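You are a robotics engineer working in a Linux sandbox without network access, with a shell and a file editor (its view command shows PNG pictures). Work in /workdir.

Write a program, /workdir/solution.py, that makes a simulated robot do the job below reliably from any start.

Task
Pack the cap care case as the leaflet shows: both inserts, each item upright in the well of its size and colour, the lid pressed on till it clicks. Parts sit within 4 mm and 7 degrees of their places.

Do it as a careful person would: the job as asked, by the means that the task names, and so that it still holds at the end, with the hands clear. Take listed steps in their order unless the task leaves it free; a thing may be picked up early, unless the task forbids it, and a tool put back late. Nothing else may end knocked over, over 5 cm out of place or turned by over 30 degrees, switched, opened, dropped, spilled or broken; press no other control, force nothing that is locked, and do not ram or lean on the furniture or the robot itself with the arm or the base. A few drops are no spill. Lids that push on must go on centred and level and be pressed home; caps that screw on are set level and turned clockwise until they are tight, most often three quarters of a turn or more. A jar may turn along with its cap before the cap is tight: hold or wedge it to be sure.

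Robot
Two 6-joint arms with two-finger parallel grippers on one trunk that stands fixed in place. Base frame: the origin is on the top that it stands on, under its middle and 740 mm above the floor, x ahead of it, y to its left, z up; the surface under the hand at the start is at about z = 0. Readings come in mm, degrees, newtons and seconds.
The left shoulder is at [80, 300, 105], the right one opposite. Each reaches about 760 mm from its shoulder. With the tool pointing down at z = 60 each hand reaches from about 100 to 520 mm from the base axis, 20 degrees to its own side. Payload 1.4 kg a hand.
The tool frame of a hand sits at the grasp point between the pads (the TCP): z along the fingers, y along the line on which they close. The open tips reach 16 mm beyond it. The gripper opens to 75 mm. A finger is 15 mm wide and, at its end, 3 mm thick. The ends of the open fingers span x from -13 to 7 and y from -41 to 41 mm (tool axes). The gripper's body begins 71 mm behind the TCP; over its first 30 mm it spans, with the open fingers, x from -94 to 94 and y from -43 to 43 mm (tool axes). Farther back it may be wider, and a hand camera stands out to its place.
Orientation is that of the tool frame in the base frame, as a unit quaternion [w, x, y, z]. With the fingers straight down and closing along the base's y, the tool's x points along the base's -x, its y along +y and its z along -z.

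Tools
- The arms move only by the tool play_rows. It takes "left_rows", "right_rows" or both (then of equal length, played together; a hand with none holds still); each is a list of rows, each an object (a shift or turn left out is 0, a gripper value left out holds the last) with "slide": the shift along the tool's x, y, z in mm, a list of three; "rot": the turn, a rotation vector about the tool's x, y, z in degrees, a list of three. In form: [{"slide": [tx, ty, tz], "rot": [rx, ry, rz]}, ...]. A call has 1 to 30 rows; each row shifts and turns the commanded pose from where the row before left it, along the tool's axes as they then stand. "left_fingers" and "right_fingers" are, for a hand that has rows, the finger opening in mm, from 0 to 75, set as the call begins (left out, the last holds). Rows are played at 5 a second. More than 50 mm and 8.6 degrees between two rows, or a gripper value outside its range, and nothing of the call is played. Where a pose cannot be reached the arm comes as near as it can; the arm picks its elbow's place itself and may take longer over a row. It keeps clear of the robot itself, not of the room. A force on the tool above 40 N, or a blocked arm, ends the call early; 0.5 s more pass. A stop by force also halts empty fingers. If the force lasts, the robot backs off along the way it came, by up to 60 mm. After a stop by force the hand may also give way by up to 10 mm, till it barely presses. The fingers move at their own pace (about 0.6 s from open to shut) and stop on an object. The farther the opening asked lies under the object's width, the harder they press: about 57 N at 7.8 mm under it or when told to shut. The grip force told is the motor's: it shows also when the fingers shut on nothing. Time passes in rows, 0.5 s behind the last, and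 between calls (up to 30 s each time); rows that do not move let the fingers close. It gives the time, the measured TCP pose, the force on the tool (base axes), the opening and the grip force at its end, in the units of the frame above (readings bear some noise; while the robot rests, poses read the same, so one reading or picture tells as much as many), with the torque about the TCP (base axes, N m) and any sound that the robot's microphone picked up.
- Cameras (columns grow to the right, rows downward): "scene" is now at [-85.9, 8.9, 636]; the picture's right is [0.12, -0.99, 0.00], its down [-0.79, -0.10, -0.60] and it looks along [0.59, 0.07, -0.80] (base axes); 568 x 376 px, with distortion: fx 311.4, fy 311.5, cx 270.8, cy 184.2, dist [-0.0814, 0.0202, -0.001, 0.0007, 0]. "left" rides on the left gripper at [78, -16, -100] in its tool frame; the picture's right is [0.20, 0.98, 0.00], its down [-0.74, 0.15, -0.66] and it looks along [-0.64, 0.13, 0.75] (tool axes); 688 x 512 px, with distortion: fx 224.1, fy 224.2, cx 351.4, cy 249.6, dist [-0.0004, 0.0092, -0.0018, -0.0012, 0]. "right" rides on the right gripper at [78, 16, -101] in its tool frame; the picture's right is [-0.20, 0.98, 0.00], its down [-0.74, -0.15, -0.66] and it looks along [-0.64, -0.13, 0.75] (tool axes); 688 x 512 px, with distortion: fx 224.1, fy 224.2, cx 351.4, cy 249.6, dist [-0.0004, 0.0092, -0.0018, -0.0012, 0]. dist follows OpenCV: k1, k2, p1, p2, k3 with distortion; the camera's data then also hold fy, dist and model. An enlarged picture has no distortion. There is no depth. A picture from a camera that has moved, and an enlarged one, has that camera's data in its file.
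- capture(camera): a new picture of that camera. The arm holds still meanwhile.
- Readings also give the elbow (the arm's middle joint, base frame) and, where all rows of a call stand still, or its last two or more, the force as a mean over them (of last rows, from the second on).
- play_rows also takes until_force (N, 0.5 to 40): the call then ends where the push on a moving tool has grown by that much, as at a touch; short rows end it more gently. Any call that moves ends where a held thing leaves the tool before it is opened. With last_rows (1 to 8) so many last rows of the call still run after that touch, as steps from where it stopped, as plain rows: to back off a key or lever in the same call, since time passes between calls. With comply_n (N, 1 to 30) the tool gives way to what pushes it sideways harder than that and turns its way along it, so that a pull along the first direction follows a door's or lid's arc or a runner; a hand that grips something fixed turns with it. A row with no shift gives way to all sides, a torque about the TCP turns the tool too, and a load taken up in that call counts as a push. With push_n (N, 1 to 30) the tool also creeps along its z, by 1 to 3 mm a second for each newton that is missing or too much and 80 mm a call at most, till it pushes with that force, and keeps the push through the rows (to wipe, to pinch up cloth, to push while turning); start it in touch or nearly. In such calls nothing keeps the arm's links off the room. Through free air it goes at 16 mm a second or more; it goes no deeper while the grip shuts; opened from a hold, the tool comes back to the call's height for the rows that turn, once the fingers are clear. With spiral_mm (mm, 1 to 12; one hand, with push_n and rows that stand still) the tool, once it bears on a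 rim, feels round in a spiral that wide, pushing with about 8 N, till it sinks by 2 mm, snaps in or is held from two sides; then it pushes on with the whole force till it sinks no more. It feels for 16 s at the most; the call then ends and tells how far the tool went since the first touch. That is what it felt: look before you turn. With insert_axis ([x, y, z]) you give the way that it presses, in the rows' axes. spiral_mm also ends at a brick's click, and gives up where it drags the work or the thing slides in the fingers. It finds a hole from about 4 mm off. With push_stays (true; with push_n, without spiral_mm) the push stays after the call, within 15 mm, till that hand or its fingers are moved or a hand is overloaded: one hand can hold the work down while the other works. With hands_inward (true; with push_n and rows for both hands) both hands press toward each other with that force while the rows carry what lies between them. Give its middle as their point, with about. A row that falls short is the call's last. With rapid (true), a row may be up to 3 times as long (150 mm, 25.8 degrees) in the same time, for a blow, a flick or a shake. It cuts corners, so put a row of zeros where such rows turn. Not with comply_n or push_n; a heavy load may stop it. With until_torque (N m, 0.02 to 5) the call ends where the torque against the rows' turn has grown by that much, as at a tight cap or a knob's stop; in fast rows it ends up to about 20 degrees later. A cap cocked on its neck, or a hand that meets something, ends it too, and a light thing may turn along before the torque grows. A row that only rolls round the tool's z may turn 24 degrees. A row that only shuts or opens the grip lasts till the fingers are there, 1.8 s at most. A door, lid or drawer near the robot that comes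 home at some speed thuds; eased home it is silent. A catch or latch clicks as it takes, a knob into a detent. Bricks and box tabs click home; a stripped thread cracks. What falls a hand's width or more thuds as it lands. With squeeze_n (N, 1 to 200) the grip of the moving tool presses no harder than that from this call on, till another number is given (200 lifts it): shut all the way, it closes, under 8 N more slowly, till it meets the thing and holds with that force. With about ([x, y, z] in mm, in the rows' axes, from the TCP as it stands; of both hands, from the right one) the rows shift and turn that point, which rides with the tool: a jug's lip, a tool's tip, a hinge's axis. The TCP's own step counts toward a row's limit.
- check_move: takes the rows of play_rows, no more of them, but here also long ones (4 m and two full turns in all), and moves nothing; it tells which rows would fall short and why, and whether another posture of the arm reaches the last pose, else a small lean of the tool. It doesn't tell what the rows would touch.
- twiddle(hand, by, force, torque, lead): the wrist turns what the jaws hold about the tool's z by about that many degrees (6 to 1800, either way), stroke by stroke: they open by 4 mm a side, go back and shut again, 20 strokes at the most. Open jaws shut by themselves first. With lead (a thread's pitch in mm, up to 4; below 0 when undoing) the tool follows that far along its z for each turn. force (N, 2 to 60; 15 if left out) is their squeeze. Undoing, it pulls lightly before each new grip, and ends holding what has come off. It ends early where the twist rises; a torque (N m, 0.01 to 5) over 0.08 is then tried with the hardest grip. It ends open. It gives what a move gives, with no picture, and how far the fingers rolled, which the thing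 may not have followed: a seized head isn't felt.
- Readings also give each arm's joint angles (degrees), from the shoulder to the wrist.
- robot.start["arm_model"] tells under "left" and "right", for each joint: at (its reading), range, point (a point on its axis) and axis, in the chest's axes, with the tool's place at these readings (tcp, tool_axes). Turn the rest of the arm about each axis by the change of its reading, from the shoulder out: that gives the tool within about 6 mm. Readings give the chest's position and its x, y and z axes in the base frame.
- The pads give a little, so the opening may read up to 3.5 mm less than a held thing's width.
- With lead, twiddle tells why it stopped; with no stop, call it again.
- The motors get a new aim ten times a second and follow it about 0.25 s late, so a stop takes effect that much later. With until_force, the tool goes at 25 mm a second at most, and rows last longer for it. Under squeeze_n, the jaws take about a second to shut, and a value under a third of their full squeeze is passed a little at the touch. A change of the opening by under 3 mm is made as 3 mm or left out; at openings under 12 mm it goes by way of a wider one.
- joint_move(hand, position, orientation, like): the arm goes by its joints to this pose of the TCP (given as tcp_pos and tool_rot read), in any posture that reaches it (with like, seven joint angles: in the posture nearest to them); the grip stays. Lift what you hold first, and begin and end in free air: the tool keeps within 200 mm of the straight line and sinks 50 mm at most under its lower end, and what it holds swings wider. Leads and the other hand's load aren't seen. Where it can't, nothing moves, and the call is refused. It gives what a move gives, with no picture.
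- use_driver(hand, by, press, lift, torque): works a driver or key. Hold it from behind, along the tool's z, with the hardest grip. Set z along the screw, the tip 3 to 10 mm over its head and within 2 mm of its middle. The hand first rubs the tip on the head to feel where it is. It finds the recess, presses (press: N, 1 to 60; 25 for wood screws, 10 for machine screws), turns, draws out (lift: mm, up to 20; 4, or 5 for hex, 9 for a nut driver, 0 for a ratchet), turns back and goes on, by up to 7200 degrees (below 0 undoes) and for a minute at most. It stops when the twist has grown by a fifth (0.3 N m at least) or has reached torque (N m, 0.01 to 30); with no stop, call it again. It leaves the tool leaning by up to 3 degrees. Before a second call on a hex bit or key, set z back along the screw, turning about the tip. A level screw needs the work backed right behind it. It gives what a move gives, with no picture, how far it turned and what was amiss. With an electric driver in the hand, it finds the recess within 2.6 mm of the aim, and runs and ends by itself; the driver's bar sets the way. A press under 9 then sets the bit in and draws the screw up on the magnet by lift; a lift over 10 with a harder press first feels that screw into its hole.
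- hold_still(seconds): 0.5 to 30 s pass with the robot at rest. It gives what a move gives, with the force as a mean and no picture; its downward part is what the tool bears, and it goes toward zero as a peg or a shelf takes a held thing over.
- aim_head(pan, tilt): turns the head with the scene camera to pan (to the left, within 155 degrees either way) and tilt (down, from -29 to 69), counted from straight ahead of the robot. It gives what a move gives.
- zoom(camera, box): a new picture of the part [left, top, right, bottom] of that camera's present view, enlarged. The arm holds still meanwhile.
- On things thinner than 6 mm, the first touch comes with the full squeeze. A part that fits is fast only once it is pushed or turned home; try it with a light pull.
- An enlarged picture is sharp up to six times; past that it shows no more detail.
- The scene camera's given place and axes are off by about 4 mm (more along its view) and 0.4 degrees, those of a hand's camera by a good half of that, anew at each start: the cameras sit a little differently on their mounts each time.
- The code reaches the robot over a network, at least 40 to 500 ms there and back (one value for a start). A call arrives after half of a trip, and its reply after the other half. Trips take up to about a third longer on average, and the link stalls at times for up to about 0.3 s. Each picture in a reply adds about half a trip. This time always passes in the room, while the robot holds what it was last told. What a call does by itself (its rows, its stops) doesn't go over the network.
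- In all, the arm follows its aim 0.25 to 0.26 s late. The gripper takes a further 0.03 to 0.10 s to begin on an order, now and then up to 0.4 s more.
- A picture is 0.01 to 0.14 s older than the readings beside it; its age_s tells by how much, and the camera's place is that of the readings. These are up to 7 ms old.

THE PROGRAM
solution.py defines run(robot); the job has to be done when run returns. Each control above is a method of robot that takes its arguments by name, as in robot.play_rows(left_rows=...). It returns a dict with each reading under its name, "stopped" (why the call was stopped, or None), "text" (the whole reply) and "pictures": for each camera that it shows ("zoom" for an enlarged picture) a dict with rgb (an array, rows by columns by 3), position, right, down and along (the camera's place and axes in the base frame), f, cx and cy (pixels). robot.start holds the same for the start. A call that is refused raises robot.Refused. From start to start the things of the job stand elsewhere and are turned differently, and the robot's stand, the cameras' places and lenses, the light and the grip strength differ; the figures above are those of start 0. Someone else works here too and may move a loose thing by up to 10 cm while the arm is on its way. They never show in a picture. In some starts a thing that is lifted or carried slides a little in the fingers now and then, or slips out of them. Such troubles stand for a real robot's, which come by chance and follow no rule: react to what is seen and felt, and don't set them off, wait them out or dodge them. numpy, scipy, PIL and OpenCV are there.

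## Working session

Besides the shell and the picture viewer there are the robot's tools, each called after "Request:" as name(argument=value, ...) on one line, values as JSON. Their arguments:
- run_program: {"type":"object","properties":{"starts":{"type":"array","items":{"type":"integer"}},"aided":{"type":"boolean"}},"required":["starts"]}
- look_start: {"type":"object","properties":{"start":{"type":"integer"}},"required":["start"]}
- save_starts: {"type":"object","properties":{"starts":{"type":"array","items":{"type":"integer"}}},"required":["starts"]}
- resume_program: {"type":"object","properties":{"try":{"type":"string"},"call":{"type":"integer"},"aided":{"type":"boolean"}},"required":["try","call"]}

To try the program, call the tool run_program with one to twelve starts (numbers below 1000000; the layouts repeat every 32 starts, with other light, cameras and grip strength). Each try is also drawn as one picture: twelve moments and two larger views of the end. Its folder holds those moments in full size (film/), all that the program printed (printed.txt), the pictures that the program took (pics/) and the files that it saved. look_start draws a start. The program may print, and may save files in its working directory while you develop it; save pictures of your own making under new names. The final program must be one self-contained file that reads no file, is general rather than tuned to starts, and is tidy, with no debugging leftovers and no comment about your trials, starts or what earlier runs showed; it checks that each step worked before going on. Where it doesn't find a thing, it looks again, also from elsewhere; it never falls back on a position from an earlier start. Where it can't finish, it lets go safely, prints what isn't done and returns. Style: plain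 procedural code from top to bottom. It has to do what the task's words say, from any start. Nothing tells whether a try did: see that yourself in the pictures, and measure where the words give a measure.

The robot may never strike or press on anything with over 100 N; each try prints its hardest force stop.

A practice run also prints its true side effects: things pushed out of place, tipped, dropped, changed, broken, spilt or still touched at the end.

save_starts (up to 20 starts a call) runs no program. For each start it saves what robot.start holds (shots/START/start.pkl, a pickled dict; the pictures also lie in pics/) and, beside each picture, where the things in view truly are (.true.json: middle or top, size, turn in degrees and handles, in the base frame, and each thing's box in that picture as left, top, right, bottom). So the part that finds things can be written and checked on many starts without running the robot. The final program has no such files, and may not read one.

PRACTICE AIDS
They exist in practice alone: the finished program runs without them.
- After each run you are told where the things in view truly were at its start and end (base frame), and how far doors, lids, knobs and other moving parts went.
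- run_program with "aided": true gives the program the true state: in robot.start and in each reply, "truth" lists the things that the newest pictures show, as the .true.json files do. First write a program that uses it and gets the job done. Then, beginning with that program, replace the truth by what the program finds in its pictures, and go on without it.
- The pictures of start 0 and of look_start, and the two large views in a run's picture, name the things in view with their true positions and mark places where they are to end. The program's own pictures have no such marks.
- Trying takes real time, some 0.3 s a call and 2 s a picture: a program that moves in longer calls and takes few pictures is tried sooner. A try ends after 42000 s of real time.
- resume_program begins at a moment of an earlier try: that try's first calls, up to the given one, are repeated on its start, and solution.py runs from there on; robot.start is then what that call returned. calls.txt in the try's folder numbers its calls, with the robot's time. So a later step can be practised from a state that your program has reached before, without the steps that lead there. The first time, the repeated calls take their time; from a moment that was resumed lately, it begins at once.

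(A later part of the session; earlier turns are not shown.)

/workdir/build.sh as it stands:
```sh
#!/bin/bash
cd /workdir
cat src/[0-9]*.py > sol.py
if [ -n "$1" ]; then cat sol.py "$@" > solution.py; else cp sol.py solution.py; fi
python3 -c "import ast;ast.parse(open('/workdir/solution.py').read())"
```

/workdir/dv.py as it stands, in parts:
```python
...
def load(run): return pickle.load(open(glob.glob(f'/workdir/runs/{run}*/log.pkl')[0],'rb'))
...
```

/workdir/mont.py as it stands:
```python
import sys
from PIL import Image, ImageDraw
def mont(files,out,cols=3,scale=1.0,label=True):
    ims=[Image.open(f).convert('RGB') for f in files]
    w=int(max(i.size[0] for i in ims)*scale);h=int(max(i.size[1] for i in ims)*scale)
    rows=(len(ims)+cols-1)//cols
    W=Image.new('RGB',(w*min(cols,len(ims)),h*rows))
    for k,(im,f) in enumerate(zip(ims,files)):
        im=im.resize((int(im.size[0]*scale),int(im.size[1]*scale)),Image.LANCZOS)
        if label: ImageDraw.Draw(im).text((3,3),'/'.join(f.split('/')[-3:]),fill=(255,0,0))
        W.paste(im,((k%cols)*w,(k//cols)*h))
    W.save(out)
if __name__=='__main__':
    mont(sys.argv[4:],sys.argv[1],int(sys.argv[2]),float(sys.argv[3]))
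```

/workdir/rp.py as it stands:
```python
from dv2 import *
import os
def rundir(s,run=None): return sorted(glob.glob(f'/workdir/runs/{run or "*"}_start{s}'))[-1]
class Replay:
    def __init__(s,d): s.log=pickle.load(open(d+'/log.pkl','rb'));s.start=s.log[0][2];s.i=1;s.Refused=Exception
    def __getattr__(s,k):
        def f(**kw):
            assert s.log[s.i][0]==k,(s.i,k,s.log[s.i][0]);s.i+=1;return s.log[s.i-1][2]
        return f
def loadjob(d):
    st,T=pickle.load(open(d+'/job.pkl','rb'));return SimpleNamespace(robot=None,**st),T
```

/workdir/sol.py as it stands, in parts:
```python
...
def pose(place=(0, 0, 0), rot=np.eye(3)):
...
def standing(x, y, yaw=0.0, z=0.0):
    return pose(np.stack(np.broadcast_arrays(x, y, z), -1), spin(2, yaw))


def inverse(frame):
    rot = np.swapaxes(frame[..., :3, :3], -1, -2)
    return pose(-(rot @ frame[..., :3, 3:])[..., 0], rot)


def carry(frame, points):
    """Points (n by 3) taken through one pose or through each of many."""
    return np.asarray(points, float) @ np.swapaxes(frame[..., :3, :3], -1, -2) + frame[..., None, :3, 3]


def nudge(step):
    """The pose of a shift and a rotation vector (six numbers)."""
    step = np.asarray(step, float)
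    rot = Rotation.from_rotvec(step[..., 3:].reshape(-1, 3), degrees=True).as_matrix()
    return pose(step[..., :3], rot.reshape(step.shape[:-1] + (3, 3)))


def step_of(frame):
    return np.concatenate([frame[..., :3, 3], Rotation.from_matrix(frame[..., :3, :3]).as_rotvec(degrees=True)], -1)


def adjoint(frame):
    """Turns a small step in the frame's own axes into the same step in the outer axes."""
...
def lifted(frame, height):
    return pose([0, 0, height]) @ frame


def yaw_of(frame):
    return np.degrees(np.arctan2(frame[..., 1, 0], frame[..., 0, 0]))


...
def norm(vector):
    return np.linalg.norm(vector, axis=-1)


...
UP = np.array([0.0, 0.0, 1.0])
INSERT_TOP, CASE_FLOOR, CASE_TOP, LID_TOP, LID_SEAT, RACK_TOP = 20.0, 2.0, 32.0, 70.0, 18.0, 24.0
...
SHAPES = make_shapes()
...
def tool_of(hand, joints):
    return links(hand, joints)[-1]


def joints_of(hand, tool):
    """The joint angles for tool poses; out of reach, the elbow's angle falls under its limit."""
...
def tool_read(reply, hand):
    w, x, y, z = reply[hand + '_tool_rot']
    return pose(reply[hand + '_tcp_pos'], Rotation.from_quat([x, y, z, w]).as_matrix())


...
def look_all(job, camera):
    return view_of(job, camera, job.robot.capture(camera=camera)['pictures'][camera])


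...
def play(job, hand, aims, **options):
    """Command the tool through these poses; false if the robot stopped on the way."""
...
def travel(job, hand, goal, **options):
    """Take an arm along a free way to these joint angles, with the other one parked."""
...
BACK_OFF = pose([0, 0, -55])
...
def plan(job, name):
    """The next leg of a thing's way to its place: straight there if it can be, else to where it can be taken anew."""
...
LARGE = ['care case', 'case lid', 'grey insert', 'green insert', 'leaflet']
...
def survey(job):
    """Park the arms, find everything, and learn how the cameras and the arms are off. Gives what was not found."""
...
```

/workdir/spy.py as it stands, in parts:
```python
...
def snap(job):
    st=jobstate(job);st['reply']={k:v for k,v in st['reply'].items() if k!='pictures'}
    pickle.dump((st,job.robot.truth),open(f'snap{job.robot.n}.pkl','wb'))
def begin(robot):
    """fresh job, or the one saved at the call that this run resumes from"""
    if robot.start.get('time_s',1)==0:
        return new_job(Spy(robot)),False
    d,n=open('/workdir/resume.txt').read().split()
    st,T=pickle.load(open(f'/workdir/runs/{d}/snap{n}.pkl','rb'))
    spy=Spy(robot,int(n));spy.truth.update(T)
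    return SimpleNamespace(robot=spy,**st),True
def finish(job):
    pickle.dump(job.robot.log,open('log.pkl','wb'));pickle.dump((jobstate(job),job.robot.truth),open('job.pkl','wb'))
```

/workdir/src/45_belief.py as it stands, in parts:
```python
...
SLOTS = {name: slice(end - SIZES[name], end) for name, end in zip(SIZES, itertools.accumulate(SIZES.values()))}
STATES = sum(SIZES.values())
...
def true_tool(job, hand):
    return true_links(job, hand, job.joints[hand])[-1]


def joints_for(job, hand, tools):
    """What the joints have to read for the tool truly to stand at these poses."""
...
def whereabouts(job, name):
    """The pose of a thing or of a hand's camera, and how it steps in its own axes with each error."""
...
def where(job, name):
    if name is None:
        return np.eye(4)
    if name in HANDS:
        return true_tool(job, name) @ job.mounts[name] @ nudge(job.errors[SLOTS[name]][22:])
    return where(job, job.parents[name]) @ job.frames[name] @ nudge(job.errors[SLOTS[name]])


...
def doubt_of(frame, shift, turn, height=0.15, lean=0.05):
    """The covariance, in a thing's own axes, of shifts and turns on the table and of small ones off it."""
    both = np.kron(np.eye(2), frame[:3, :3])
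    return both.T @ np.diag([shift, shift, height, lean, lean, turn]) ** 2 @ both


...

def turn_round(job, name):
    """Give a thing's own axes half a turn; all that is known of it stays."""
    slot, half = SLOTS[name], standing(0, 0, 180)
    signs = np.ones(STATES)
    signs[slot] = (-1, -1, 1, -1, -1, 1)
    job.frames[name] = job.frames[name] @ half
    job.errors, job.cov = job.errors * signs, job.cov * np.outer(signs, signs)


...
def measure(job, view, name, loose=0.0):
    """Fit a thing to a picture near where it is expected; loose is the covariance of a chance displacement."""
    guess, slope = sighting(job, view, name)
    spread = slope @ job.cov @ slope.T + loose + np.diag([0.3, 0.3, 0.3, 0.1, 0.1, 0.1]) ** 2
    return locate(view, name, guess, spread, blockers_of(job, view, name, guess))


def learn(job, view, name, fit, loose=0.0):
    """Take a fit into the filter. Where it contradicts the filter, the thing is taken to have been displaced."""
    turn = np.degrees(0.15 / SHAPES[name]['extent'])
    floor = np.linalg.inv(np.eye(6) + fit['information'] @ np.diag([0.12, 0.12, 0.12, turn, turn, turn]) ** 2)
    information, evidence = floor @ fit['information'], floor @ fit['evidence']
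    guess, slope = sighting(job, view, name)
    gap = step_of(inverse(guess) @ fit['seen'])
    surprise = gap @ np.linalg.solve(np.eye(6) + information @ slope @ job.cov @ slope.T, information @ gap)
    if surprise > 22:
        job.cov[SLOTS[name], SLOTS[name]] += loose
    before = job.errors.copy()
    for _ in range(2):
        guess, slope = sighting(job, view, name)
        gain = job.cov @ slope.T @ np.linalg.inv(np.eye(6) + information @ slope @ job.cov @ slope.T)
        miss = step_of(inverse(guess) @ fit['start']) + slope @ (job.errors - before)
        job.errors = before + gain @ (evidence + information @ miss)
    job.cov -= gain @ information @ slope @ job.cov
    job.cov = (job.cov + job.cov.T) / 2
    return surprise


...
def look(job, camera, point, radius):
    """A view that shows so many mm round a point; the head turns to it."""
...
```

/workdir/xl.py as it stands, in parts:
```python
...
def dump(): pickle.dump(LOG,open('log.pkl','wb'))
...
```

View /workdir/pics/m.png

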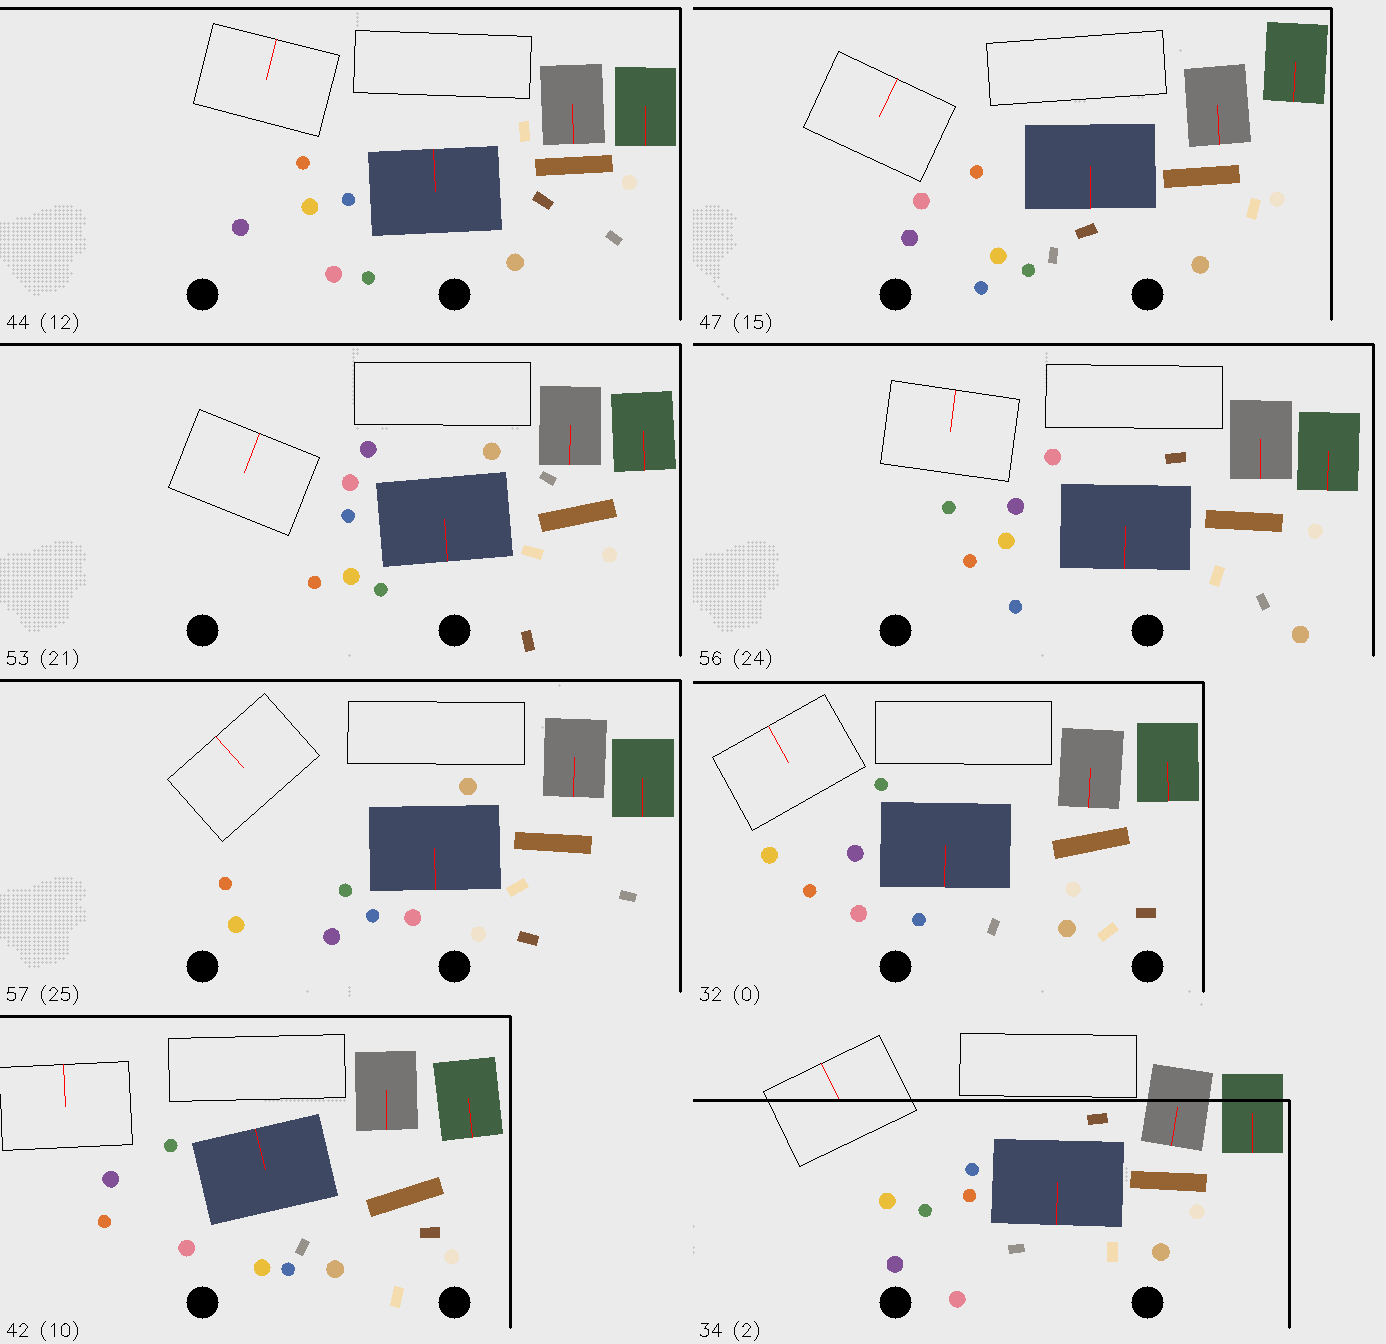

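```bash
cd /workdir
python3 - <<'EOF'
p='/workdir/src/45_belief.py';s=open(p).read()
s=s.replace('''def turn_round(job, name):''','''def hand_over(job, name, parent):
    """Let a thing ride on another parent from now on; all that is known of it stays."""
    (frame, slope), (base, base_slope) = whereabouts(job, name), whereabouts(job, parent)
    local, change = inverse(base) @ frame, np.eye(STATES)
    change[SLOTS[name]] = slope - adjoint(inverse(local)) @ base_slope
    job.cov = change @ job.cov @ change.T
    job.frames[name], job.parents[name], job.errors[SLOTS[name]] = local, parent, 0


def loosen(job, name, spread):
    job.cov[SLOTS[name], SLOTS[name]] += spread


def insist(job, slope, miss, doubt):
    """Take into the filter that some measures, which step so with the errors, are greater by so much."""
    gain = job.cov @ slope.T @ np.linalg.inv(slope @ job.cov @ slope.T + np.diag(np.square(doubt)))
    job.errors = job.errors + gain @ miss
    job.cov = job.cov - gain @ slope @ job.cov


def turn_round(job, name):''')
s=s.replace("""        job.cov[SLOTS[name], SLOTS[name]] += loose
    before""","""        loosen(job, name, loose)
    before""")
open(p,'w').write(s)
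EOF
cat > src/80_handle.py <<'EOF'
# ---------------------------------------------------------------- picking up and putting down

SQUEEZE = 25.0


def glide(job, hand, tool, pace, fine=False, **options):
    """Take the tool straight to a true pose by so many mm a row; if fine, allow for how it now rests off its command."""
    start, goal = job.aims[hand], tool_of(hand, joints_for(job, hand, tool))
    step = step_of(inverse(tool_of(hand, job.joints[hand]) if fine else start) @ goal)
    count = int(max(norm(step[:3]) / pace, norm(step[3:]) / 4)) + 1
    return play(job, hand, start @ nudge(np.outer(np.arange(1, count + 1) / count, step)), **options)


def work_fingers(job, hand, opening, **options):
    return play(job, hand, [job.aims[hand]], fingers=opening, **options)


def close_look(job, camera, name):
    shape = SHAPES[name]
    return look(job, camera, carry(where(job, name), [shape['middle']])[0], shape['extent'] + 15)


def check(job, view, name, loose=0.0, least=0.45):
    """Refine what is believed of a thing, which may have been displaced by loose; false if the view doesn't show it."""
    fit = measure(job, view, name)
    if np.any(loose) and not (fit and fit['quality'] > 0.7):
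        fit = max(fit, measure(job, view, name, loose), key=lambda fit: fit['quality'] if fit else 0)
    if not fit or fit['quality'] < least:
        note(job, 'check failed', name, fit and round(fit['quality'], 2))
        return False
    surprise = learn(job, view, name, fit, loose)
    note(job, 'check', view['camera'], name, f"q {fit['quality']:.2f} share {fit['share']:.2f} surprise {surprise:.0f}")
    return True


def upright(job, name):
    frame = where(job, name)
    return standing(frame[0, 3], frame[1, 3], yaw_of(frame), frame[2, 3])


def centre_on(job, hand, name):
    """The fingers hold a thing in their middle: that tells how the hand's camera is seated."""
    slots = np.r_[np.arange(STATES)[SLOTS[hand]][22:], np.arange(STATES)[SLOTS[name]]]
    trials = job.errors[slots] + 0.01 * np.eye(13, 12, -1)
    held = job.mounts[hand] @ nudge(trials[:, :6]) @ job.frames[name] @ nudge(trials[:, 6:])
    offsets = carry(held, [inverse(held[0])[2, 3] * UP])[:, 0, 1]
    slope = np.zeros((1, STATES))
    slope[0, slots] = (offsets[1:] - offsets[0]) / 0.01
    note(job, 'off centre', offsets[0].round(2))
    insist(job, slope, -offsets[:1], [0.4])


def take(job, leg):
    hand, name = leg.hand, leg.name
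    if not travel(job, hand, joints_for(job, hand, where(job, name) @ leg.grip @ BACK_OFF), fingers=leg.width + 13):
        return False
    for back in (20, 0):
        if not check(job, close_look(job, hand, name), name, doubt_of(where(job, name), 4, 4)):
            return False
        if not glide(job, hand, where(job, name) @ leg.grip @ pose(-back * UP), 7, fine=back == 0):
            return False
    note(job, 'at grip', step_of(inverse(where(job, name) @ leg.grip) @ true_tool(job, hand)))
    work_fingers(job, hand, 0, squeeze_n=200 if name in LARGE else SQUEEZE)
    note(job, 'opening', job.openings[hand], 'of', leg.width, job.reply[hand + '_finger_force'])
    if abs(job.openings[hand] - leg.width + 1.5) > 4:
        return False
    loosen(job, name, doubt_of(where(job, name), 1.5, 2, 0.2, 0.5))
    check(job, close_look(job, hand, name), name, doubt_of(where(job, name), 3, 3))
    hand_over(job, name, hand)
    centre_on(job, hand, name)
    loosen(job, name, np.diag([0.2, 0.2, 0.2, 0.5, 0.5, 0.5]) ** 2)
    return glide(job, hand, lifted(true_tool(job, hand), leg.lift), 6)


def put(job, leg):
    hand, name = leg.hand, leg.name
    slip = np.diag([3, 3, 3, 4, 4, 4]) ** 2

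    def tool_for(height):
        return lifted(where(job, leg.parent) @ leg.target, height) @ inverse(where(job, name)) @ true_tool(job, hand)

    def miss():
        return step_of(inverse(where(job, leg.parent) @ leg.target) @ where(job, name))

    def aim():
        check(job, close_look(job, hand, name), name, slip)
        if leg.parent:
            check(job, close_look(job, hand, leg.parent), leg.parent, doubt_of(where(job, leg.parent), 2, 1), 0.3)
        note(job, 'miss', miss())

    if not travel(job, hand, joints_for(job, hand, tool_for(leg.rise))):
        return False
    rim = {'care case': CASE_TOP - leg.target[2, 3], None: 0}.get(leg.parent, INSERT_TOP)
    aim()
    glide(job, hand, tool_for(rim + 4), 3)
    for _ in range(4):
        aim()
        if norm(miss()[:2]) < 0.6:
            break
        glide(job, hand, tool_for(rim + 4), 3, fine=True)
    glide(job, hand, tool_for(-2), 2, fine=True, until_force=10)
    note(job, 'down', miss(), job.reply['stopped'] and 'stopped', job.reply[hand + '_ft_force'])
    if miss()[2] > 5:
        return False
    hand_over(job, name, leg.parent)
    loosen(job, name, np.diag([0.7, 0.7, 1.5, 1, 1, 1]) ** 2)
    work_fingers(job, hand, leg.width + 7)
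    glide(job, hand, true_tool(job, hand) @ BACK_OFF, 8)
    return check(job, close_look(job, hand, name), name, slip)


EOF
cat >> spy.py <<'EOF'
def note(job,*a): print(f'  [{job.robot.n}]',*a)
EOF
cat > e12.py <<'EOF'
def run(robot):
    job,res=begin(robot)
    try:
        if not res: survey(job);snap(job);print('snap',job.robot.n)
        for name in ['green insert','sweatband tape','suede eraser','teal fabric pen']:
            leg=plan(job,name);print(name,leg.hand,leg.width,leg.cost,leg.parent)
            ok=take(job,leg) and put(job,leg)
            print(ok,job.robot.truth[name],where(job,name)[:3,3])
            if not ok: break
            snap(job)
    finally: finish(job)
EOF
./build.sh spy.py e12.py
```

```text
(no output)
```

Request:
resume_program(try="018_start32", call=33, aided=true)

```text
start 32: the program ran to its end; ended at 92 s after 25 calls; force stops 0; side effects: pen insert is still touched; picture: runs/021_start32/film.png
truly, at the start (base frame, mm): care case middle [349.0, 182.0, 16.0], turned -91.0 degrees; grey insert middle [533.0, -165.0, 21.0], turned -93.0 degrees; wash bottle middle [171.0, 244.0, 39.0], turned 99.0 degrees; rinse bottle middle [493.0, 334.0, 39.0], turned -136.0 degrees; proofer bottle middle [239.0, 504.0, 39.0], turned -73.0 degrees; wax jar middle [324.0, 600.0, 22.0], turned 83.0 degrees; balm jar middle [329.0, 396.0, 22.0], turned 19.0 degrees; green insert middle [548.0, -349.0, 21.0], turned -90.0 degrees; red fabric pen middle [342.0, -100.0, 44.0], turned -79.0 degrees; black fabric pen middle [351.0, -144.0, 44.0], turned -79.0 degrees; purple fabric pen middle [360.0, -188.0, 44.0], turned -79.0 degrees; teal fabric pen middle [369.0, -232.0, 44.0], turned -79.0 degrees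; suede eraser middle [154.0, 67.0, 22.0], turned -112.0 degrees; sweatband tape middle [150.0, -108.0, 21.0], turned 87.0 degrees; felt brush middle [188.0, -297.0, 22.0], turned 178.0 degrees; stain soap middle [142.0, -205.0, 22.0], turned 37.0 degrees
truly, at the end (base frame, mm): care case middle [349.0, 182.0, 16.0], turned -91.0 degrees; grey insert middle [533.0, -165.0, 21.0], turned -93.0 degrees; wash bottle middle [171.0, 244.0, 39.0], turned 99.0 degrees; rinse bottle middle [493.0, 334.0, 39.0], turned -136.0 degrees; balm jar middle [329.0, 396.0, 22.0], turned 19.0 degrees; green insert middle [346.0, 106.0, 52.0], turned -91.0 degrees; red fabric pen middle [342.0, -100.0, 44.0], turned -79.0 degrees; black fabric pen middle [351.0, -144.0, 44.0], turned -79.0 degrees; purple fabric pen middle [360.0, -188.0, 44.0], turned -79.0 degrees; teal fabric pen middle [369.0, -232.0, 44.0], turned -79.0 degrees; suede eraser middle [154.0, 67.0, 22.0], turned -112.0 degrees; sweatband tape middle [150.0, -108.0, 21.0], turned 87.0 degrees; stain soap middle [142.0, -205.0, 22.0], turned 37.0 degrees; lint refill middle [244.0, -123.0, 30.0], turned -5.0 degrees; case lid middle [546.0, 555.0, 47.0], turned -60.0 degrees; pen block middle [355.0, -166.0, 12.0], turned -79.0 degrees
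green insert right 12 0.7995372305075021 care case
  [35] check right green insert q 0.82 share 0.89 surprise 4
  [37] check right green insert q 0.78 share 0.83 surprise 25
  [38] at grip [ 0.5 -2.7 -1.3  0.2 -0.3  0.3]
  [39] opening 11.5 of 12 56.8
  [40] check right green insert q 0.75 share 0.79 surprise 5
  [40] off centre 2.6
  [43] check right green insert q 0.81 share 0.78 surprise 0
  [44] check right care case q 0.75 share 0.15 surprise 4
  [44] miss [ 4.6  0.9 36.3 -0.8 -0.9 -0.5]
  [46] check right green insert q 0.81 share 0.78 surprise 0
  [47] check right care case q 0.77 share 0.15 surprise 0
  [47] miss [ 3.6  1.1 29.5 -0.2 -1.2 -0.1]
  [49] check right green insert q 0.81 share 0.78 surprise 0
  [50] check right care case q 0.76 share 0.16 surprise 4
  [50] miss [ 1.4  0.8 31.5 -0.  -0.3 -0.1]
  [52] check right green insert q 0.80 share 0.78 surprise 0
  [53] check right care case q 0.78 share 0.16 surprise 2
  [53] miss [-1.  -1.5 33.  -0.4  0.2  0.2]
  [55] check right green insert q 0.81 share 0.78 surprise 0
  [56] check right care case q 0.80 share 0.16 surprise 1
  [56] miss [-1.1 -0.8 33.9 -0.1  0.3  0.2]
  [58] down [ 0.8 -1.5 29.1 -0.1 -0.1 -0. ] stopped [0.3, 1.5, 0.3]
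False {'name': 'green insert', 'centre': [346.0, 106.0, 52.0], 'size': [144.0, 184.0, 42.0], 'yaw': -91.0, 'tilt': 0, 'foot_top_z': [31.0, 73.0]} [346.  105.1  31. ]
```

```bash
cd /workdir && ls runs/021_start32/pics | tail -30 | tr '\n' ' '; python3 mont.py pics/m.png 2 1 $(ls runs/021_start32/pics/*zoom.png | sed -n '2p;3p;10p;11p')
```

```text
042_right.json 042_right.png 044_zoom.json 044_zoom.png 047_zoom.json 047_zoom.png 050_zoom.json 050_zoom.png 054_zoom.json 054_zoom.png 055_zoom.json 055_zoom.png 057_zoom.json 057_zoom.png 058_zoom.json 058_zoom.png 060_zoom.json 060_zoom.png 061_zoom.json 061_zoom.png 063_zoom.json 063_zoom.png 064_zoom.json 064_zoom.png 067_zoom.json 067_zoom.png 068_zoom.json 068_zoom.png 
```

View /workdir/pics/m.png

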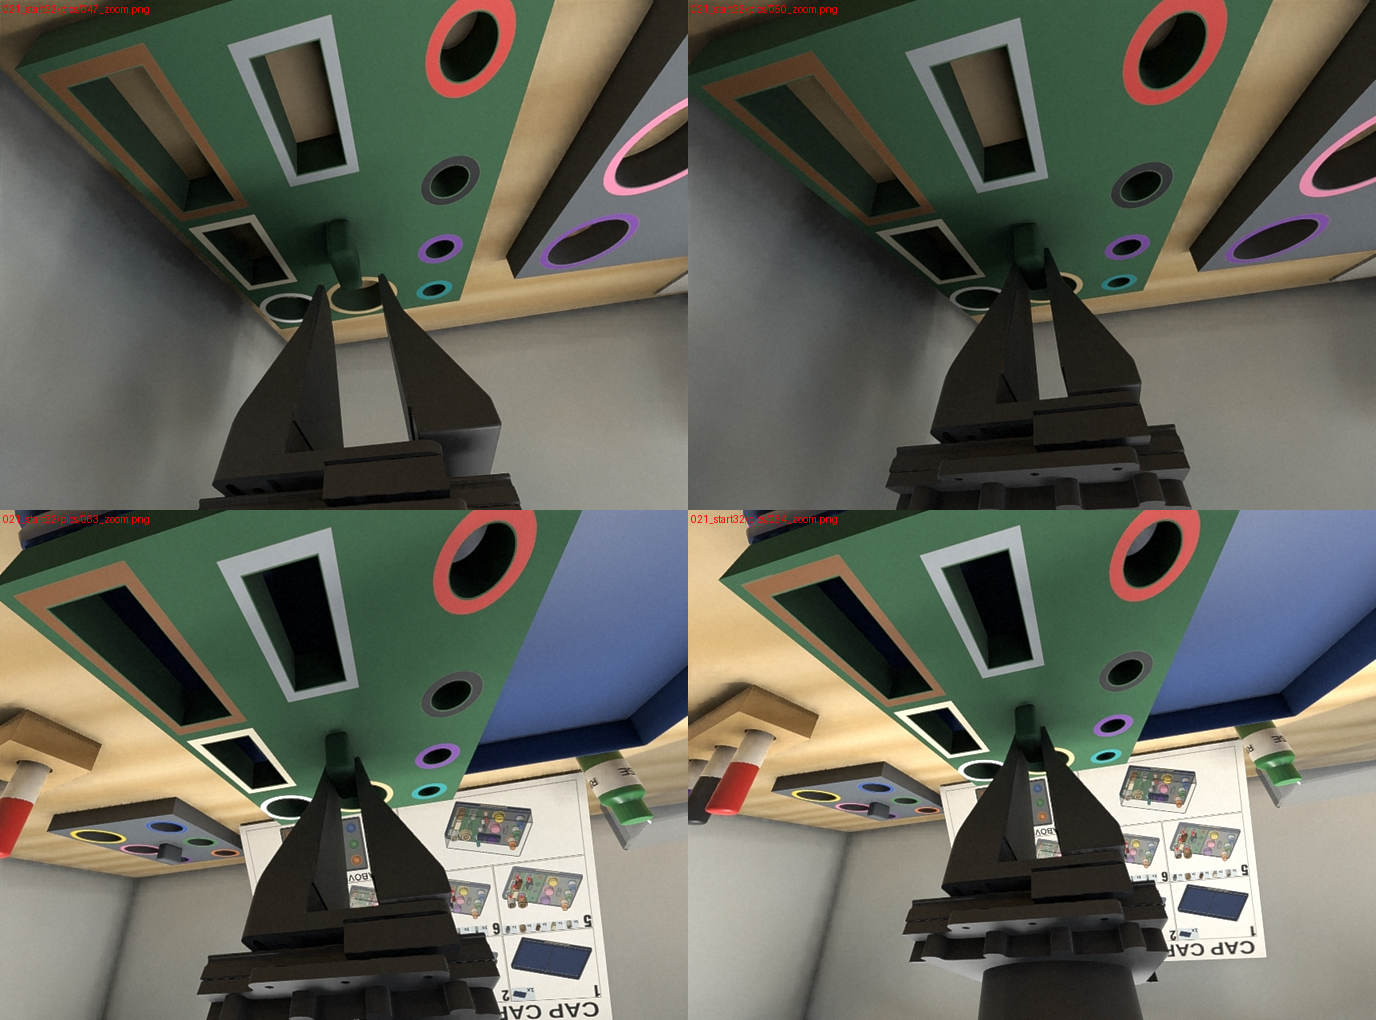

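```bash
cd /workdir && cat > e13.py <<'EOF'
def run(robot):
    job,res=begin(robot);rec=[]
    try:
        name='green insert';leg=plan(job,name);hand=leg.hand
        take(job,leg)
        tool=lifted(where(job,leg.parent)@leg.target,48)@inverse(where(job,name))@true_tool(job,hand)
        travel(job,hand,joints_for(job,hand,tool));A=job.aims[hand].copy();snap(job);print('snap',job.robot.n)
        rnd=np.random.default_rng(1)
        def go(tag,pts,**o):
            play(job,hand,[pose(p)@A for p in pts],**o)
            v=look_all(job,hand);fit=measure(job,v,'care case')
            rec.append((tag,np.array(pts[-1],float),v['pose']@inverse(job.mounts[hand]),fit['seen'],job.reply[hand+'_ft_force'],A))
        Z=lambda zs,d=(0,0):[[d[0],d[1],z] for z in zs]
        for i in range(6): go('rep',Z([6,12,12,9,6,3,0]))
        for i in range(6): go('slow',Z([6,12,12,10,8,6,5,4,3,2,1,0.5,0]))
        for i in range(6): go('uf',Z([6,12,12,9,6,3,0]),until_force=12)
        for i in range(8):
            d=rnd.uniform(-2,2,2);go('lin',Z([6,12,12,9,6,3,0],d))
        for i in range(8):
            d=rnd.uniform(-2,2,2);e=np.array([-4,-3]);go('side',Z([6,12,12],d+e)+Z([9],d+e*.6)+Z([6],d+e*.3)+Z([3,0],d))
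        for i in range(8):
            d=d+rnd.uniform(-1,1,2);go('small',Z([0],d))
        for i in range(4): go('still',Z([0,0,0],d))
    finally: pickle.dump(rec,open('rec.pkl','wb'))
EOF
./build.sh spy.py e13.py
```

```text
(no output)
```

Request:
resume_program(try="018_start32", call=33, aided=true)

```text
start 32: the program ran to its end; ended at 181 s after 101 calls; force stops 0; side effects: pen insert is still touched; picture: runs/022_start32/film.png
truly, at the start (base frame, mm): care case middle [349.0, 182.0, 16.0], turned -91.0 degrees; grey insert middle [533.0, -165.0, 21.0], turned -93.0 degrees; wash bottle middle [171.0, 244.0, 39.0], turned 99.0 degrees; rinse bottle middle [493.0, 334.0, 39.0], turned -136.0 degrees; proofer bottle middle [239.0, 504.0, 39.0], turned -73.0 degrees; wax jar middle [324.0, 600.0, 22.0], turned 83.0 degrees; balm jar middle [329.0, 396.0, 22.0], turned 19.0 degrees; green insert middle [548.0, -349.0, 21.0], turned -90.0 degrees; red fabric pen middle [342.0, -100.0, 44.0], turned -79.0 degrees; black fabric pen middle [351.0, -144.0, 44.0], turned -79.0 degrees; purple fabric pen middle [360.0, -188.0, 44.0], turned -79.0 degrees; teal fabric pen middle [369.0, -232.0, 44.0], turned -79.0 degrees; suede eraser middle [154.0, 67.0, 22.0], turned -112.0 degrees; sweatband tape middle [150.0, -108.0, 21.0], turned 87.0 degrees; felt brush middle [188.0, -297.0, 22.0], turned 178.0 degrees; stain soap middle [142.0, -205.0, 22.0], turned 37.0 degrees
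truly, at the end (base frame, mm): care case middle [349.0, 182.0, 16.0], turned -91.0 degrees; grey insert middle [533.0, -165.0, 21.0], turned -93.0 degrees; wash bottle middle [171.0, 244.0, 39.0], turned 99.0 degrees; rinse bottle middle [493.0, 334.0, 39.0], turned -136.0 degrees; balm jar middle [329.0, 396.0, 22.0], turned 19.0 degrees; green insert middle [352.0, 104.0, 62.0], turned -91.0 degrees; red fabric pen middle [342.0, -100.0, 44.0], turned -79.0 degrees; black fabric pen middle [351.0, -144.0, 44.0], turned -79.0 degrees; purple fabric pen middle [360.0, -188.0, 44.0], turned -79.0 degrees; teal fabric pen middle [369.0, -232.0, 44.0], turned -79.0 degrees; suede eraser middle [154.0, 67.0, 22.0], turned -112.0 degrees; sweatband tape middle [150.0, -108.0, 21.0], turned 87.0 degrees; felt brush middle [188.0, -297.0, 22.0], turned 178.0 degrees; stain soap middle [142.0, -205.0, 22.0], turned 37.0 degrees; lint refill middle [244.0, -123.0, 30.0], turned -5.0 degrees; case lid middle [546.0, 555.0, 47.0], turned -60.0 degrees
  [35] check right green insert q 0.82 share 0.89 surprise 4
  [37] check right green insert q 0.78 share 0.83 surprise 25
  [38] at grip [ 0.5 -2.7 -1.3  0.2 -0.3  0.3]
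  [39] opening 11.5 of 12 56.8
  [40] check right green insert q 0.75 share 0.79 surprise 5
  [40] off centre 2.6
snap 42
```

```bash
cd /workdir && cat > k2.py <<'EOF'
from rp import *
rec=pickle.load(open(sys.argv[1]+'/rec.pkl','rb'));job,T=loadjob('runs/021_start32');hand='right'
C=where(job,'care case');M=job.mounts[hand]@nudge(job.errors[SLOTS[hand]][22:])
r0=None
for tag,p,read,seen,F,A in rec:
    cmd=pose(p)@A;tr=C@inverse(seen)@inverse(M);e=tr[:3,3]-read[:3,3];r0=e if r0 is None else r0
    print(f'{tag:6}',p[:2].round(1),'read-cmd',(read[:3,3]-cmd[:3,3]).round(1),'dq',(joints_of(hand,read)-joints_of(hand,cmd)).round(2),'seen-read',(e-r0).round(1))
EOF
python3 k2.py $(ls -d runs/022*)
```

```text
rep    [0. 0.] read-cmd [-0.6 -1.4 -7. ] dq [-0.18  0.38  0.79 -0.26 -0.46 -0.15] seen-read [0. 0. 0.]
rep    [0. 0.] read-cmd [-0.4 -1.7 -6.5] dq [-0.21  0.45  0.54 -0.06 -0.45 -0.15] seen-read [-0.2  0.2 -0.1]
rep    [0. 0.] read-cmd [-0.7 -1.4 -6.1] dq [-0.16  0.49  0.38  0.05 -0.45 -0.14] seen-read [0.2 0.  0. ]
rep    [0. 0.] read-cmd [-0.2 -1.3 -5.6] dq [-0.2   0.65 -0.03  0.24 -0.45 -0.14] seen-read [-0.3  0.5  0.1]
rep    [0. 0.] read-cmd [-0.6 -1.1 -5.9] dq [-0.16  0.85 -0.35  0.47 -0.44 -0.14] seen-read [-0.   0.3  0. ]
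rep    [0. 0.] read-cmd [-0.4 -0.8 -4.5] dq [-0.15  0.93 -0.81  0.71 -0.42 -0.11] seen-read [-0.1  0.3  0.2]
slow   [0. 0.] read-cmd [-0.9 -1.5 -5.6] dq [-0.14  0.7  -0.15  0.45 -0.43 -0.12] seen-read [-0.1  0.4 -0. ]
slow   [0. 0.] read-cmd [-0.4 -1.7 -3.9] dq [-0.21  0.69 -0.51  0.68 -0.43 -0.14] seen-read [-0.5  0.5 -0. ]
slow   [0. 0.] read-cmd [-0.5 -1.4 -3.4] dq [-0.17  1.   -1.21  1.11 -0.43 -0.14] seen-read [-0.4  0.5  0.1]
slow   [0. 0.] read-cmd [-0.2 -1.2 -4.2] dq [-0.19  1.39 -1.78  1.38 -0.43 -0.17] seen-read [-0.4  0.5  0.1]
slow   [0. 0.] read-cmd [ 0.1 -1.9 -5. ] dq [-0.27  0.93 -0.71  0.76 -0.44 -0.18] seen-read [-0.8  0.8  0.2]
slow   [0. 0.] read-cmd [-0.1 -2.  -5. ] dq [-0.25  1.03 -0.93  0.96 -0.44 -0.21] seen-read [-0.5  0.8  0.1]
uf     [0. 0.] read-cmd [-0.  -1.6 -3.9] dq [-0.23  1.   -1.09  0.98 -0.44 -0.21] seen-read [-0.7  0.6 -0.1]
uf     [0. 0.] read-cmd [ 0.4 -0.9 -4.3] dq [-0.22  1.51 -1.96  1.36 -0.43 -0.22] seen-read [-0.6  0.6  0. ]
uf     [0. 0.] read-cmd [-0.2 -2.  -3.9] dq [-0.24  0.97 -1.06  1.06 -0.42 -0.21] seen-read [-0.8  0.8 -0.1]
uf     [0. 0.] read-cmd [ 0.6 -1.2 -3.9] dq [-0.26  1.52 -2.09  1.48 -0.4  -0.21] seen-read [-0.9  0.8  0.1]
uf     [0. 0.] read-cmd [ 0.6 -1.3 -2.1] dq [-0.28  1.49 -2.44  1.73 -0.42 -0.25] seen-read [-0.7  0.9  0.1]
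uf     [0. 0.] read-cmd [ 0.7 -0.8 -3.3] dq [-0.25  1.94 -3.02  2.   -0.42 -0.24] seen-read [-0.8  0.7 -0.1]
lin    [0.  1.8] read-cmd [ 0.6 -1.9 -3. ] dq [-0.31  1.68 -2.64  1.92 -0.44 -0.34] seen-read [-0.3  0.6 -0. ]
lin    [-1.4  1.8] read-cmd [ 0.9 -2.7 -4.3] dq [-0.38  1.48 -1.93  1.57 -0.46 -0.42] seen-read [ 0.   0.3 -0.1]
lin    [-0.8 -0.3] read-cmd [ 1.2 -1.5 -1.8] dq [-0.34  1.72 -2.93  2.03 -0.42 -0.29] seen-read [-1.   0.9 -0. ]
lin    [ 1.3 -0.4] read-cmd [ 0.4 -2.1 -3.3] dq [-0.28  1.71 -2.61  2.01 -0.37 -0.26] seen-read [-1.4  1.2 -0.2]
lin    [ 0.2 -1.9] read-cmd [ 0.6 -1.1 -2.6] dq [-0.24  2.04 -3.35  2.33 -0.37 -0.27] seen-read [-0.9  1.  -0. ]
lin    [1.  0.2] read-cmd [ 1.7 -1.7 -1.7] dq [-0.38  2.46 -4.42  2.88 -0.41 -0.38] seen-read [-1.5  1.3 -0.2]
lin    [-0.7  1.2] read-cmd [ 2.1 -1.3 -1.3] dq [-0.41  2.1  -3.8   2.35 -0.44 -0.47] seen-read [-0.1  0.3 -0.5]
lin    [-0.8 -0.2] read-cmd [ 1.4 -2.5 -1.9] dq [-0.41  1.88 -3.23  2.35 -0.41 -0.42] seen-read [-0.8  0.9 -0.1]
side   [-1.5 -0.4] read-cmd [ 2.4 -1.7  2.5] dq [-0.46  2.11 -4.68  3.05 -0.44 -0.41] seen-read [-0.6  0.7 -0.4]
side   [-1.2 -1. ] read-cmd [ 1.5 -1.5  1.5] dq [-0.36  1.91 -4.05  2.73 -0.41 -0.34] seen-read [-0.3  0.6  0.1]
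side   [ 1.  -0.9] read-cmd [ 1.  -0.8  1.8] dq [-0.25  2.07 -4.45  2.9  -0.35 -0.28] seen-read [-1.   0.8  0.9]
side   [-0.1  1.9] read-cmd [ 2.3 -1.3  1.9] dq [-0.43  3.18 -6.67  4.07 -0.44 -0.39] seen-read [ 0.1  0.7 -0.1]
side   [1.8 0.9] read-cmd [ 1.  -1.7  1.7] dq [-0.32  2.88 -6.07  3.98 -0.4  -0.27] seen-read [-1.1  0.5  0.4]
side   [ 0.2 -0.9] read-cmd [ 2.  -0.8  2.2] dq [-0.35  3.2  -6.72  4.21 -0.39 -0.36] seen-read [-1.1  0.5  0.3]
side   [-1.4  1.9] read-cmd [ 2.3 -1.8  0.7] dq [-0.46  2.97 -5.98  3.8  -0.42 -0.31] seen-read [-0.3  0.6 -0.3]
side   [ 0.1 -1.5] read-cmd [ 1.1 -0.7 -1.5] dq [-0.25  2.45 -4.41  2.87 -0.34 -0.24] seen-read [-1.2  1.  -0.2]
small  [ 0.3 -1. ] read-cmd [ 1.2 -1.1  0.4] dq [-0.29  2.31 -4.56  3.01 -0.35 -0.28] seen-read [-1.2  1.3 -0.1]
small  [ 0.5 -0.1] read-cmd [ 1.2 -0.7  2.5] dq [-0.26  2.59 -5.63  3.57 -0.35 -0.28] seen-read [-1.1  0.6  0.4]
small  [-0.4 -0.1] read-cmd [ 1.8 -1.1  1. ] dq [-0.35  2.64 -5.35  3.39 -0.39 -0.38] seen-read [-0.9  0.7  0.3]
small  [-0.5 -1. ] read-cmd [ 1.6 -0.5 -0. ] dq [-0.3   3.04 -5.88  3.68 -0.37 -0.34] seen-read [-0.7  0.9 -0.2]
small  [-0.2 -0.3] read-cmd [ 1.2 -1.2  0.2] dq [-0.3   2.67 -5.24  3.43 -0.37 -0.35] seen-read [-0.6  0.8 -0.1]
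small  [ 0.  -0.7] read-cmd [ 1.1 -0.7  0.4] dq [-0.25  2.87 -5.65  3.64 -0.36 -0.3 ] seen-read [-0.5  0.9 -0.1]
small  [ 0.7 -0.7] read-cmd [ 1.4 -1.   1.2] dq [-0.29  2.72 -5.56  3.58 -0.34 -0.32] seen-read [-1.5  0.8  0.4]
small  [ 0.7 -0.2] read-cmd [ 1.5 -1.2  1.2] dq [-0.32  2.49 -5.14  3.32 -0.34 -0.36] seen-read [-1.3  0.8  0.5]
still  [ 0.7 -0.2] read-cmd [ 1.5 -1.2  1.2] dq [-0.32  2.47 -5.1   3.29 -0.35 -0.37] seen-read [-1.2  0.8  0.6]
still  [ 0.7 -0.2] read-cmd [ 1.5 -1.2  1.3] dq [-0.32  2.47 -5.09  3.28 -0.34 -0.37] seen-read [-1.3  0.8  0.6]
still  [ 0.7 -0.2] read-cmd [ 1.5 -1.2  1.3] dq [-0.32  2.45 -5.06  3.26 -0.35 -0.36] seen-read [-1.2  0.8  0.6]
still  [ 0.7 -0.2] read-cmd [ 1.5 -1.2  1.4] dq [-0.32  2.47 -5.13  3.31 -0.35 -0.36] seen-read [-1.2  0.8  0.5]
```

```bash
cd /workdir && cat > e14.py <<'EOF'
def run(robot):
    job,res=begin(robot);hand='right'
    def go(tag,slides,rots=None):
        rep=robot.play_rows(right_rows=[dict(slide=list(map(float,s)),rot=[0.,0.,0.]) for s in slides])
        return tool_read(rep,hand)
    A=go('',[[0,0,-10],[0,0,-10]])
    def series(tag,slides,n):
        P=[(inverse(A)@go(tag,slides))[:3,3] for i in range(n)]
        print(tag,' '.join(str(p.round(1)) for p in P))
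    series('int',[[0,0,-6]]*2+[[0,0,0]]+[[0,0,3]]*4,14)
    series('round',[[0,0,-0.44]]*24+[[0,0,-1.44]]+[[0,0,3]]*4,4)
    series('round2',[[0,0,-0.404]]*25+[[0,0,-1.9]]+[[0,0,3]]*4,4)
    series('int again',[[0,0,-6]]*2+[[0,0,0]]+[[0,0,3]]*4+[[0,0,0]]*3,10)
EOF
./build.sh spy.py e14.py; echo "022_start32 42" > resume.txt
```

```text
(no output)
```

Request:
resume_program(try="022_start32", call=42, aided=true)

```text
start 32: the program ran to its end; ended at 180 s after 33 calls; force stops 0; side effects: pen insert is still touched; picture: runs/023_start32/film.png
truly, at the start (base frame, mm): care case middle [349.0, 182.0, 16.0], turned -91.0 degrees; grey insert middle [533.0, -165.0, 21.0], turned -93.0 degrees; wash bottle middle [171.0, 244.0, 39.0], turned 99.0 degrees; rinse bottle middle [493.0, 334.0, 39.0], turned -136.0 degrees; proofer bottle middle [239.0, 504.0, 39.0], turned -73.0 degrees; wax jar middle [324.0, 600.0, 22.0], turned 83.0 degrees; balm jar middle [329.0, 396.0, 22.0], turned 19.0 degrees; green insert middle [548.0, -349.0, 21.0], turned -90.0 degrees; red fabric pen middle [342.0, -100.0, 44.0], turned -79.0 degrees; black fabric pen middle [351.0, -144.0, 44.0], turned -79.0 degrees; purple fabric pen middle [360.0, -188.0, 44.0], turned -79.0 degrees; teal fabric pen middle [369.0, -232.0, 44.0], turned -79.0 degrees; suede eraser middle [154.0, 67.0, 22.0], turned -112.0 degrees; sweatband tape middle [150.0, -108.0, 21.0], turned 87.0 degrees; felt brush middle [188.0, -297.0, 22.0], turned 178.0 degrees; stain soap middle [142.0, -205.0, 22.0], turned 37.0 degrees
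truly, at the end (base frame, mm): care case middle [349.0, 182.0, 16.0], turned -91.0 degrees; grey insert middle [533.0, -165.0, 21.0], turned -93.0 degrees; wash bottle middle [171.0, 244.0, 39.0], turned 99.0 degrees; rinse bottle middle [493.0, 334.0, 39.0], turned -136.0 degrees; balm jar middle [329.0, 396.0, 22.0], turned 19.0 degrees; green insert middle [306.0, 94.0, 127.0], turned -90.0 degrees; red fabric pen middle [342.0, -100.0, 44.0], turned -79.0 degrees; black fabric pen middle [351.0, -144.0, 44.0], turned -79.0 degrees; purple fabric pen middle [360.0, -188.0, 44.0], turned -79.0 degrees; teal fabric pen middle [369.0, -232.0, 44.0], turned -79.0 degrees; suede eraser middle [154.0, 67.0, 22.0], turned -112.0 degrees; sweatband tape middle [150.0, -108.0, 21.0], turned 87.0 degrees; stain soap middle [142.0, -205.0, 22.0], turned 37.0 degrees; lint refill middle [244.0, -123.0, 30.0], turned -5.0 degrees; case lid middle [546.0, 555.0, 47.0], turned -60.0 degrees; pen block middle [355.0, -166.0, 12.0], turned -79.0 degrees
int [ 1.9 -0.8 -2.9] [ 2.  -0.8 -6.2] [ 1.5 -0.7 -5.5] [ 0.9 -1.  -6.6] [  1.3  -2.4 -12. ] [  4.5  -4.  -12.7] [  2.9  -4.5 -20.2] [  5.9  -4.9 -23.5] [  5.9  -6.1 -30.5] [  6.7  -6.6 -35.7] [  7.3  -8.2 -40. ] [  8.4 -10.3 -46.3] [  9.5 -11.  -51.5] [ 10.4 -13.4 -55.5]
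round [ 13.8 -12.9 -54.8] [ 12.6 -12.4 -55. ] [ 13.6 -13.3 -54.6] [ 13.5 -12.7 -53.3]
round2 [ 14.  -13.  -52.3] [ 12.9 -12.7 -52.3] [ 12.5 -13.  -52.5] [ 13.6 -13.  -50.8]
int again [ 13.6 -12.8 -50.5] [ 13.3 -13.5 -51.4] [ 12.7 -13.  -51.9] [ 12.6 -12.9 -53.4] [ 13.5 -13.3 -52.3] [ 12.  -13.5 -53.6] [ 11.5 -13.4 -54.1] [ 12.8 -13.5 -52. ] [ 12.7 -13.1 -51.7] [ 12.6 -13.8 -53.7]
```

```bash
cd /workdir && cat > e14.py <<'EOF'
def run(robot):
    job,res=begin(robot);hand='right'
    def go(tag,slides,rots=None):
        rep=robot.play_rows(right_rows=[dict(slide=list(map(float,s)),rot=[0.,0.,0.]) for s in slides])
        job.rep=rep
        return tool_read(rep,hand)
    A=go('',[[0,0,-10],[0,0,-10]])
    def series(tag,slides,n,wait=0):
        for i in range(n):
            p=step_of(inverse(A)@go(tag,slides));r=job.rep
            print(tag,r['time_s'],p,np.array(r['right_joint angles'])[[0,1,3,4,5,6]],r['right_ft_force'],[l for l in r['text'].split('\n') if not l.startswith(('left_','right_','chest','head','time','right joints allow'))])
            if wait: print('      ',step_of(inverse(A)@tool_read(robot.hold_still(seconds=wait),hand)))
    series('int',[[0,0,-6]]*2+[[0,0,0]]+[[0,0,3]]*4,7)
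    series('wait',[[0,0,-6]]*2+[[0,0,0]]+[[0,0,3]]*4,3,1.5)
    series('still',[[0,0,-6]]*2+[[0,0,0]]+[[0,0,3]]*4+[[0,0,0]],4)
    series('int',[[0,0,-6]]*2+[[0,0,0]]+[[0,0,3]]*4,5)
EOF
./build.sh spy.py e14.py
```

```text
(no output)
```

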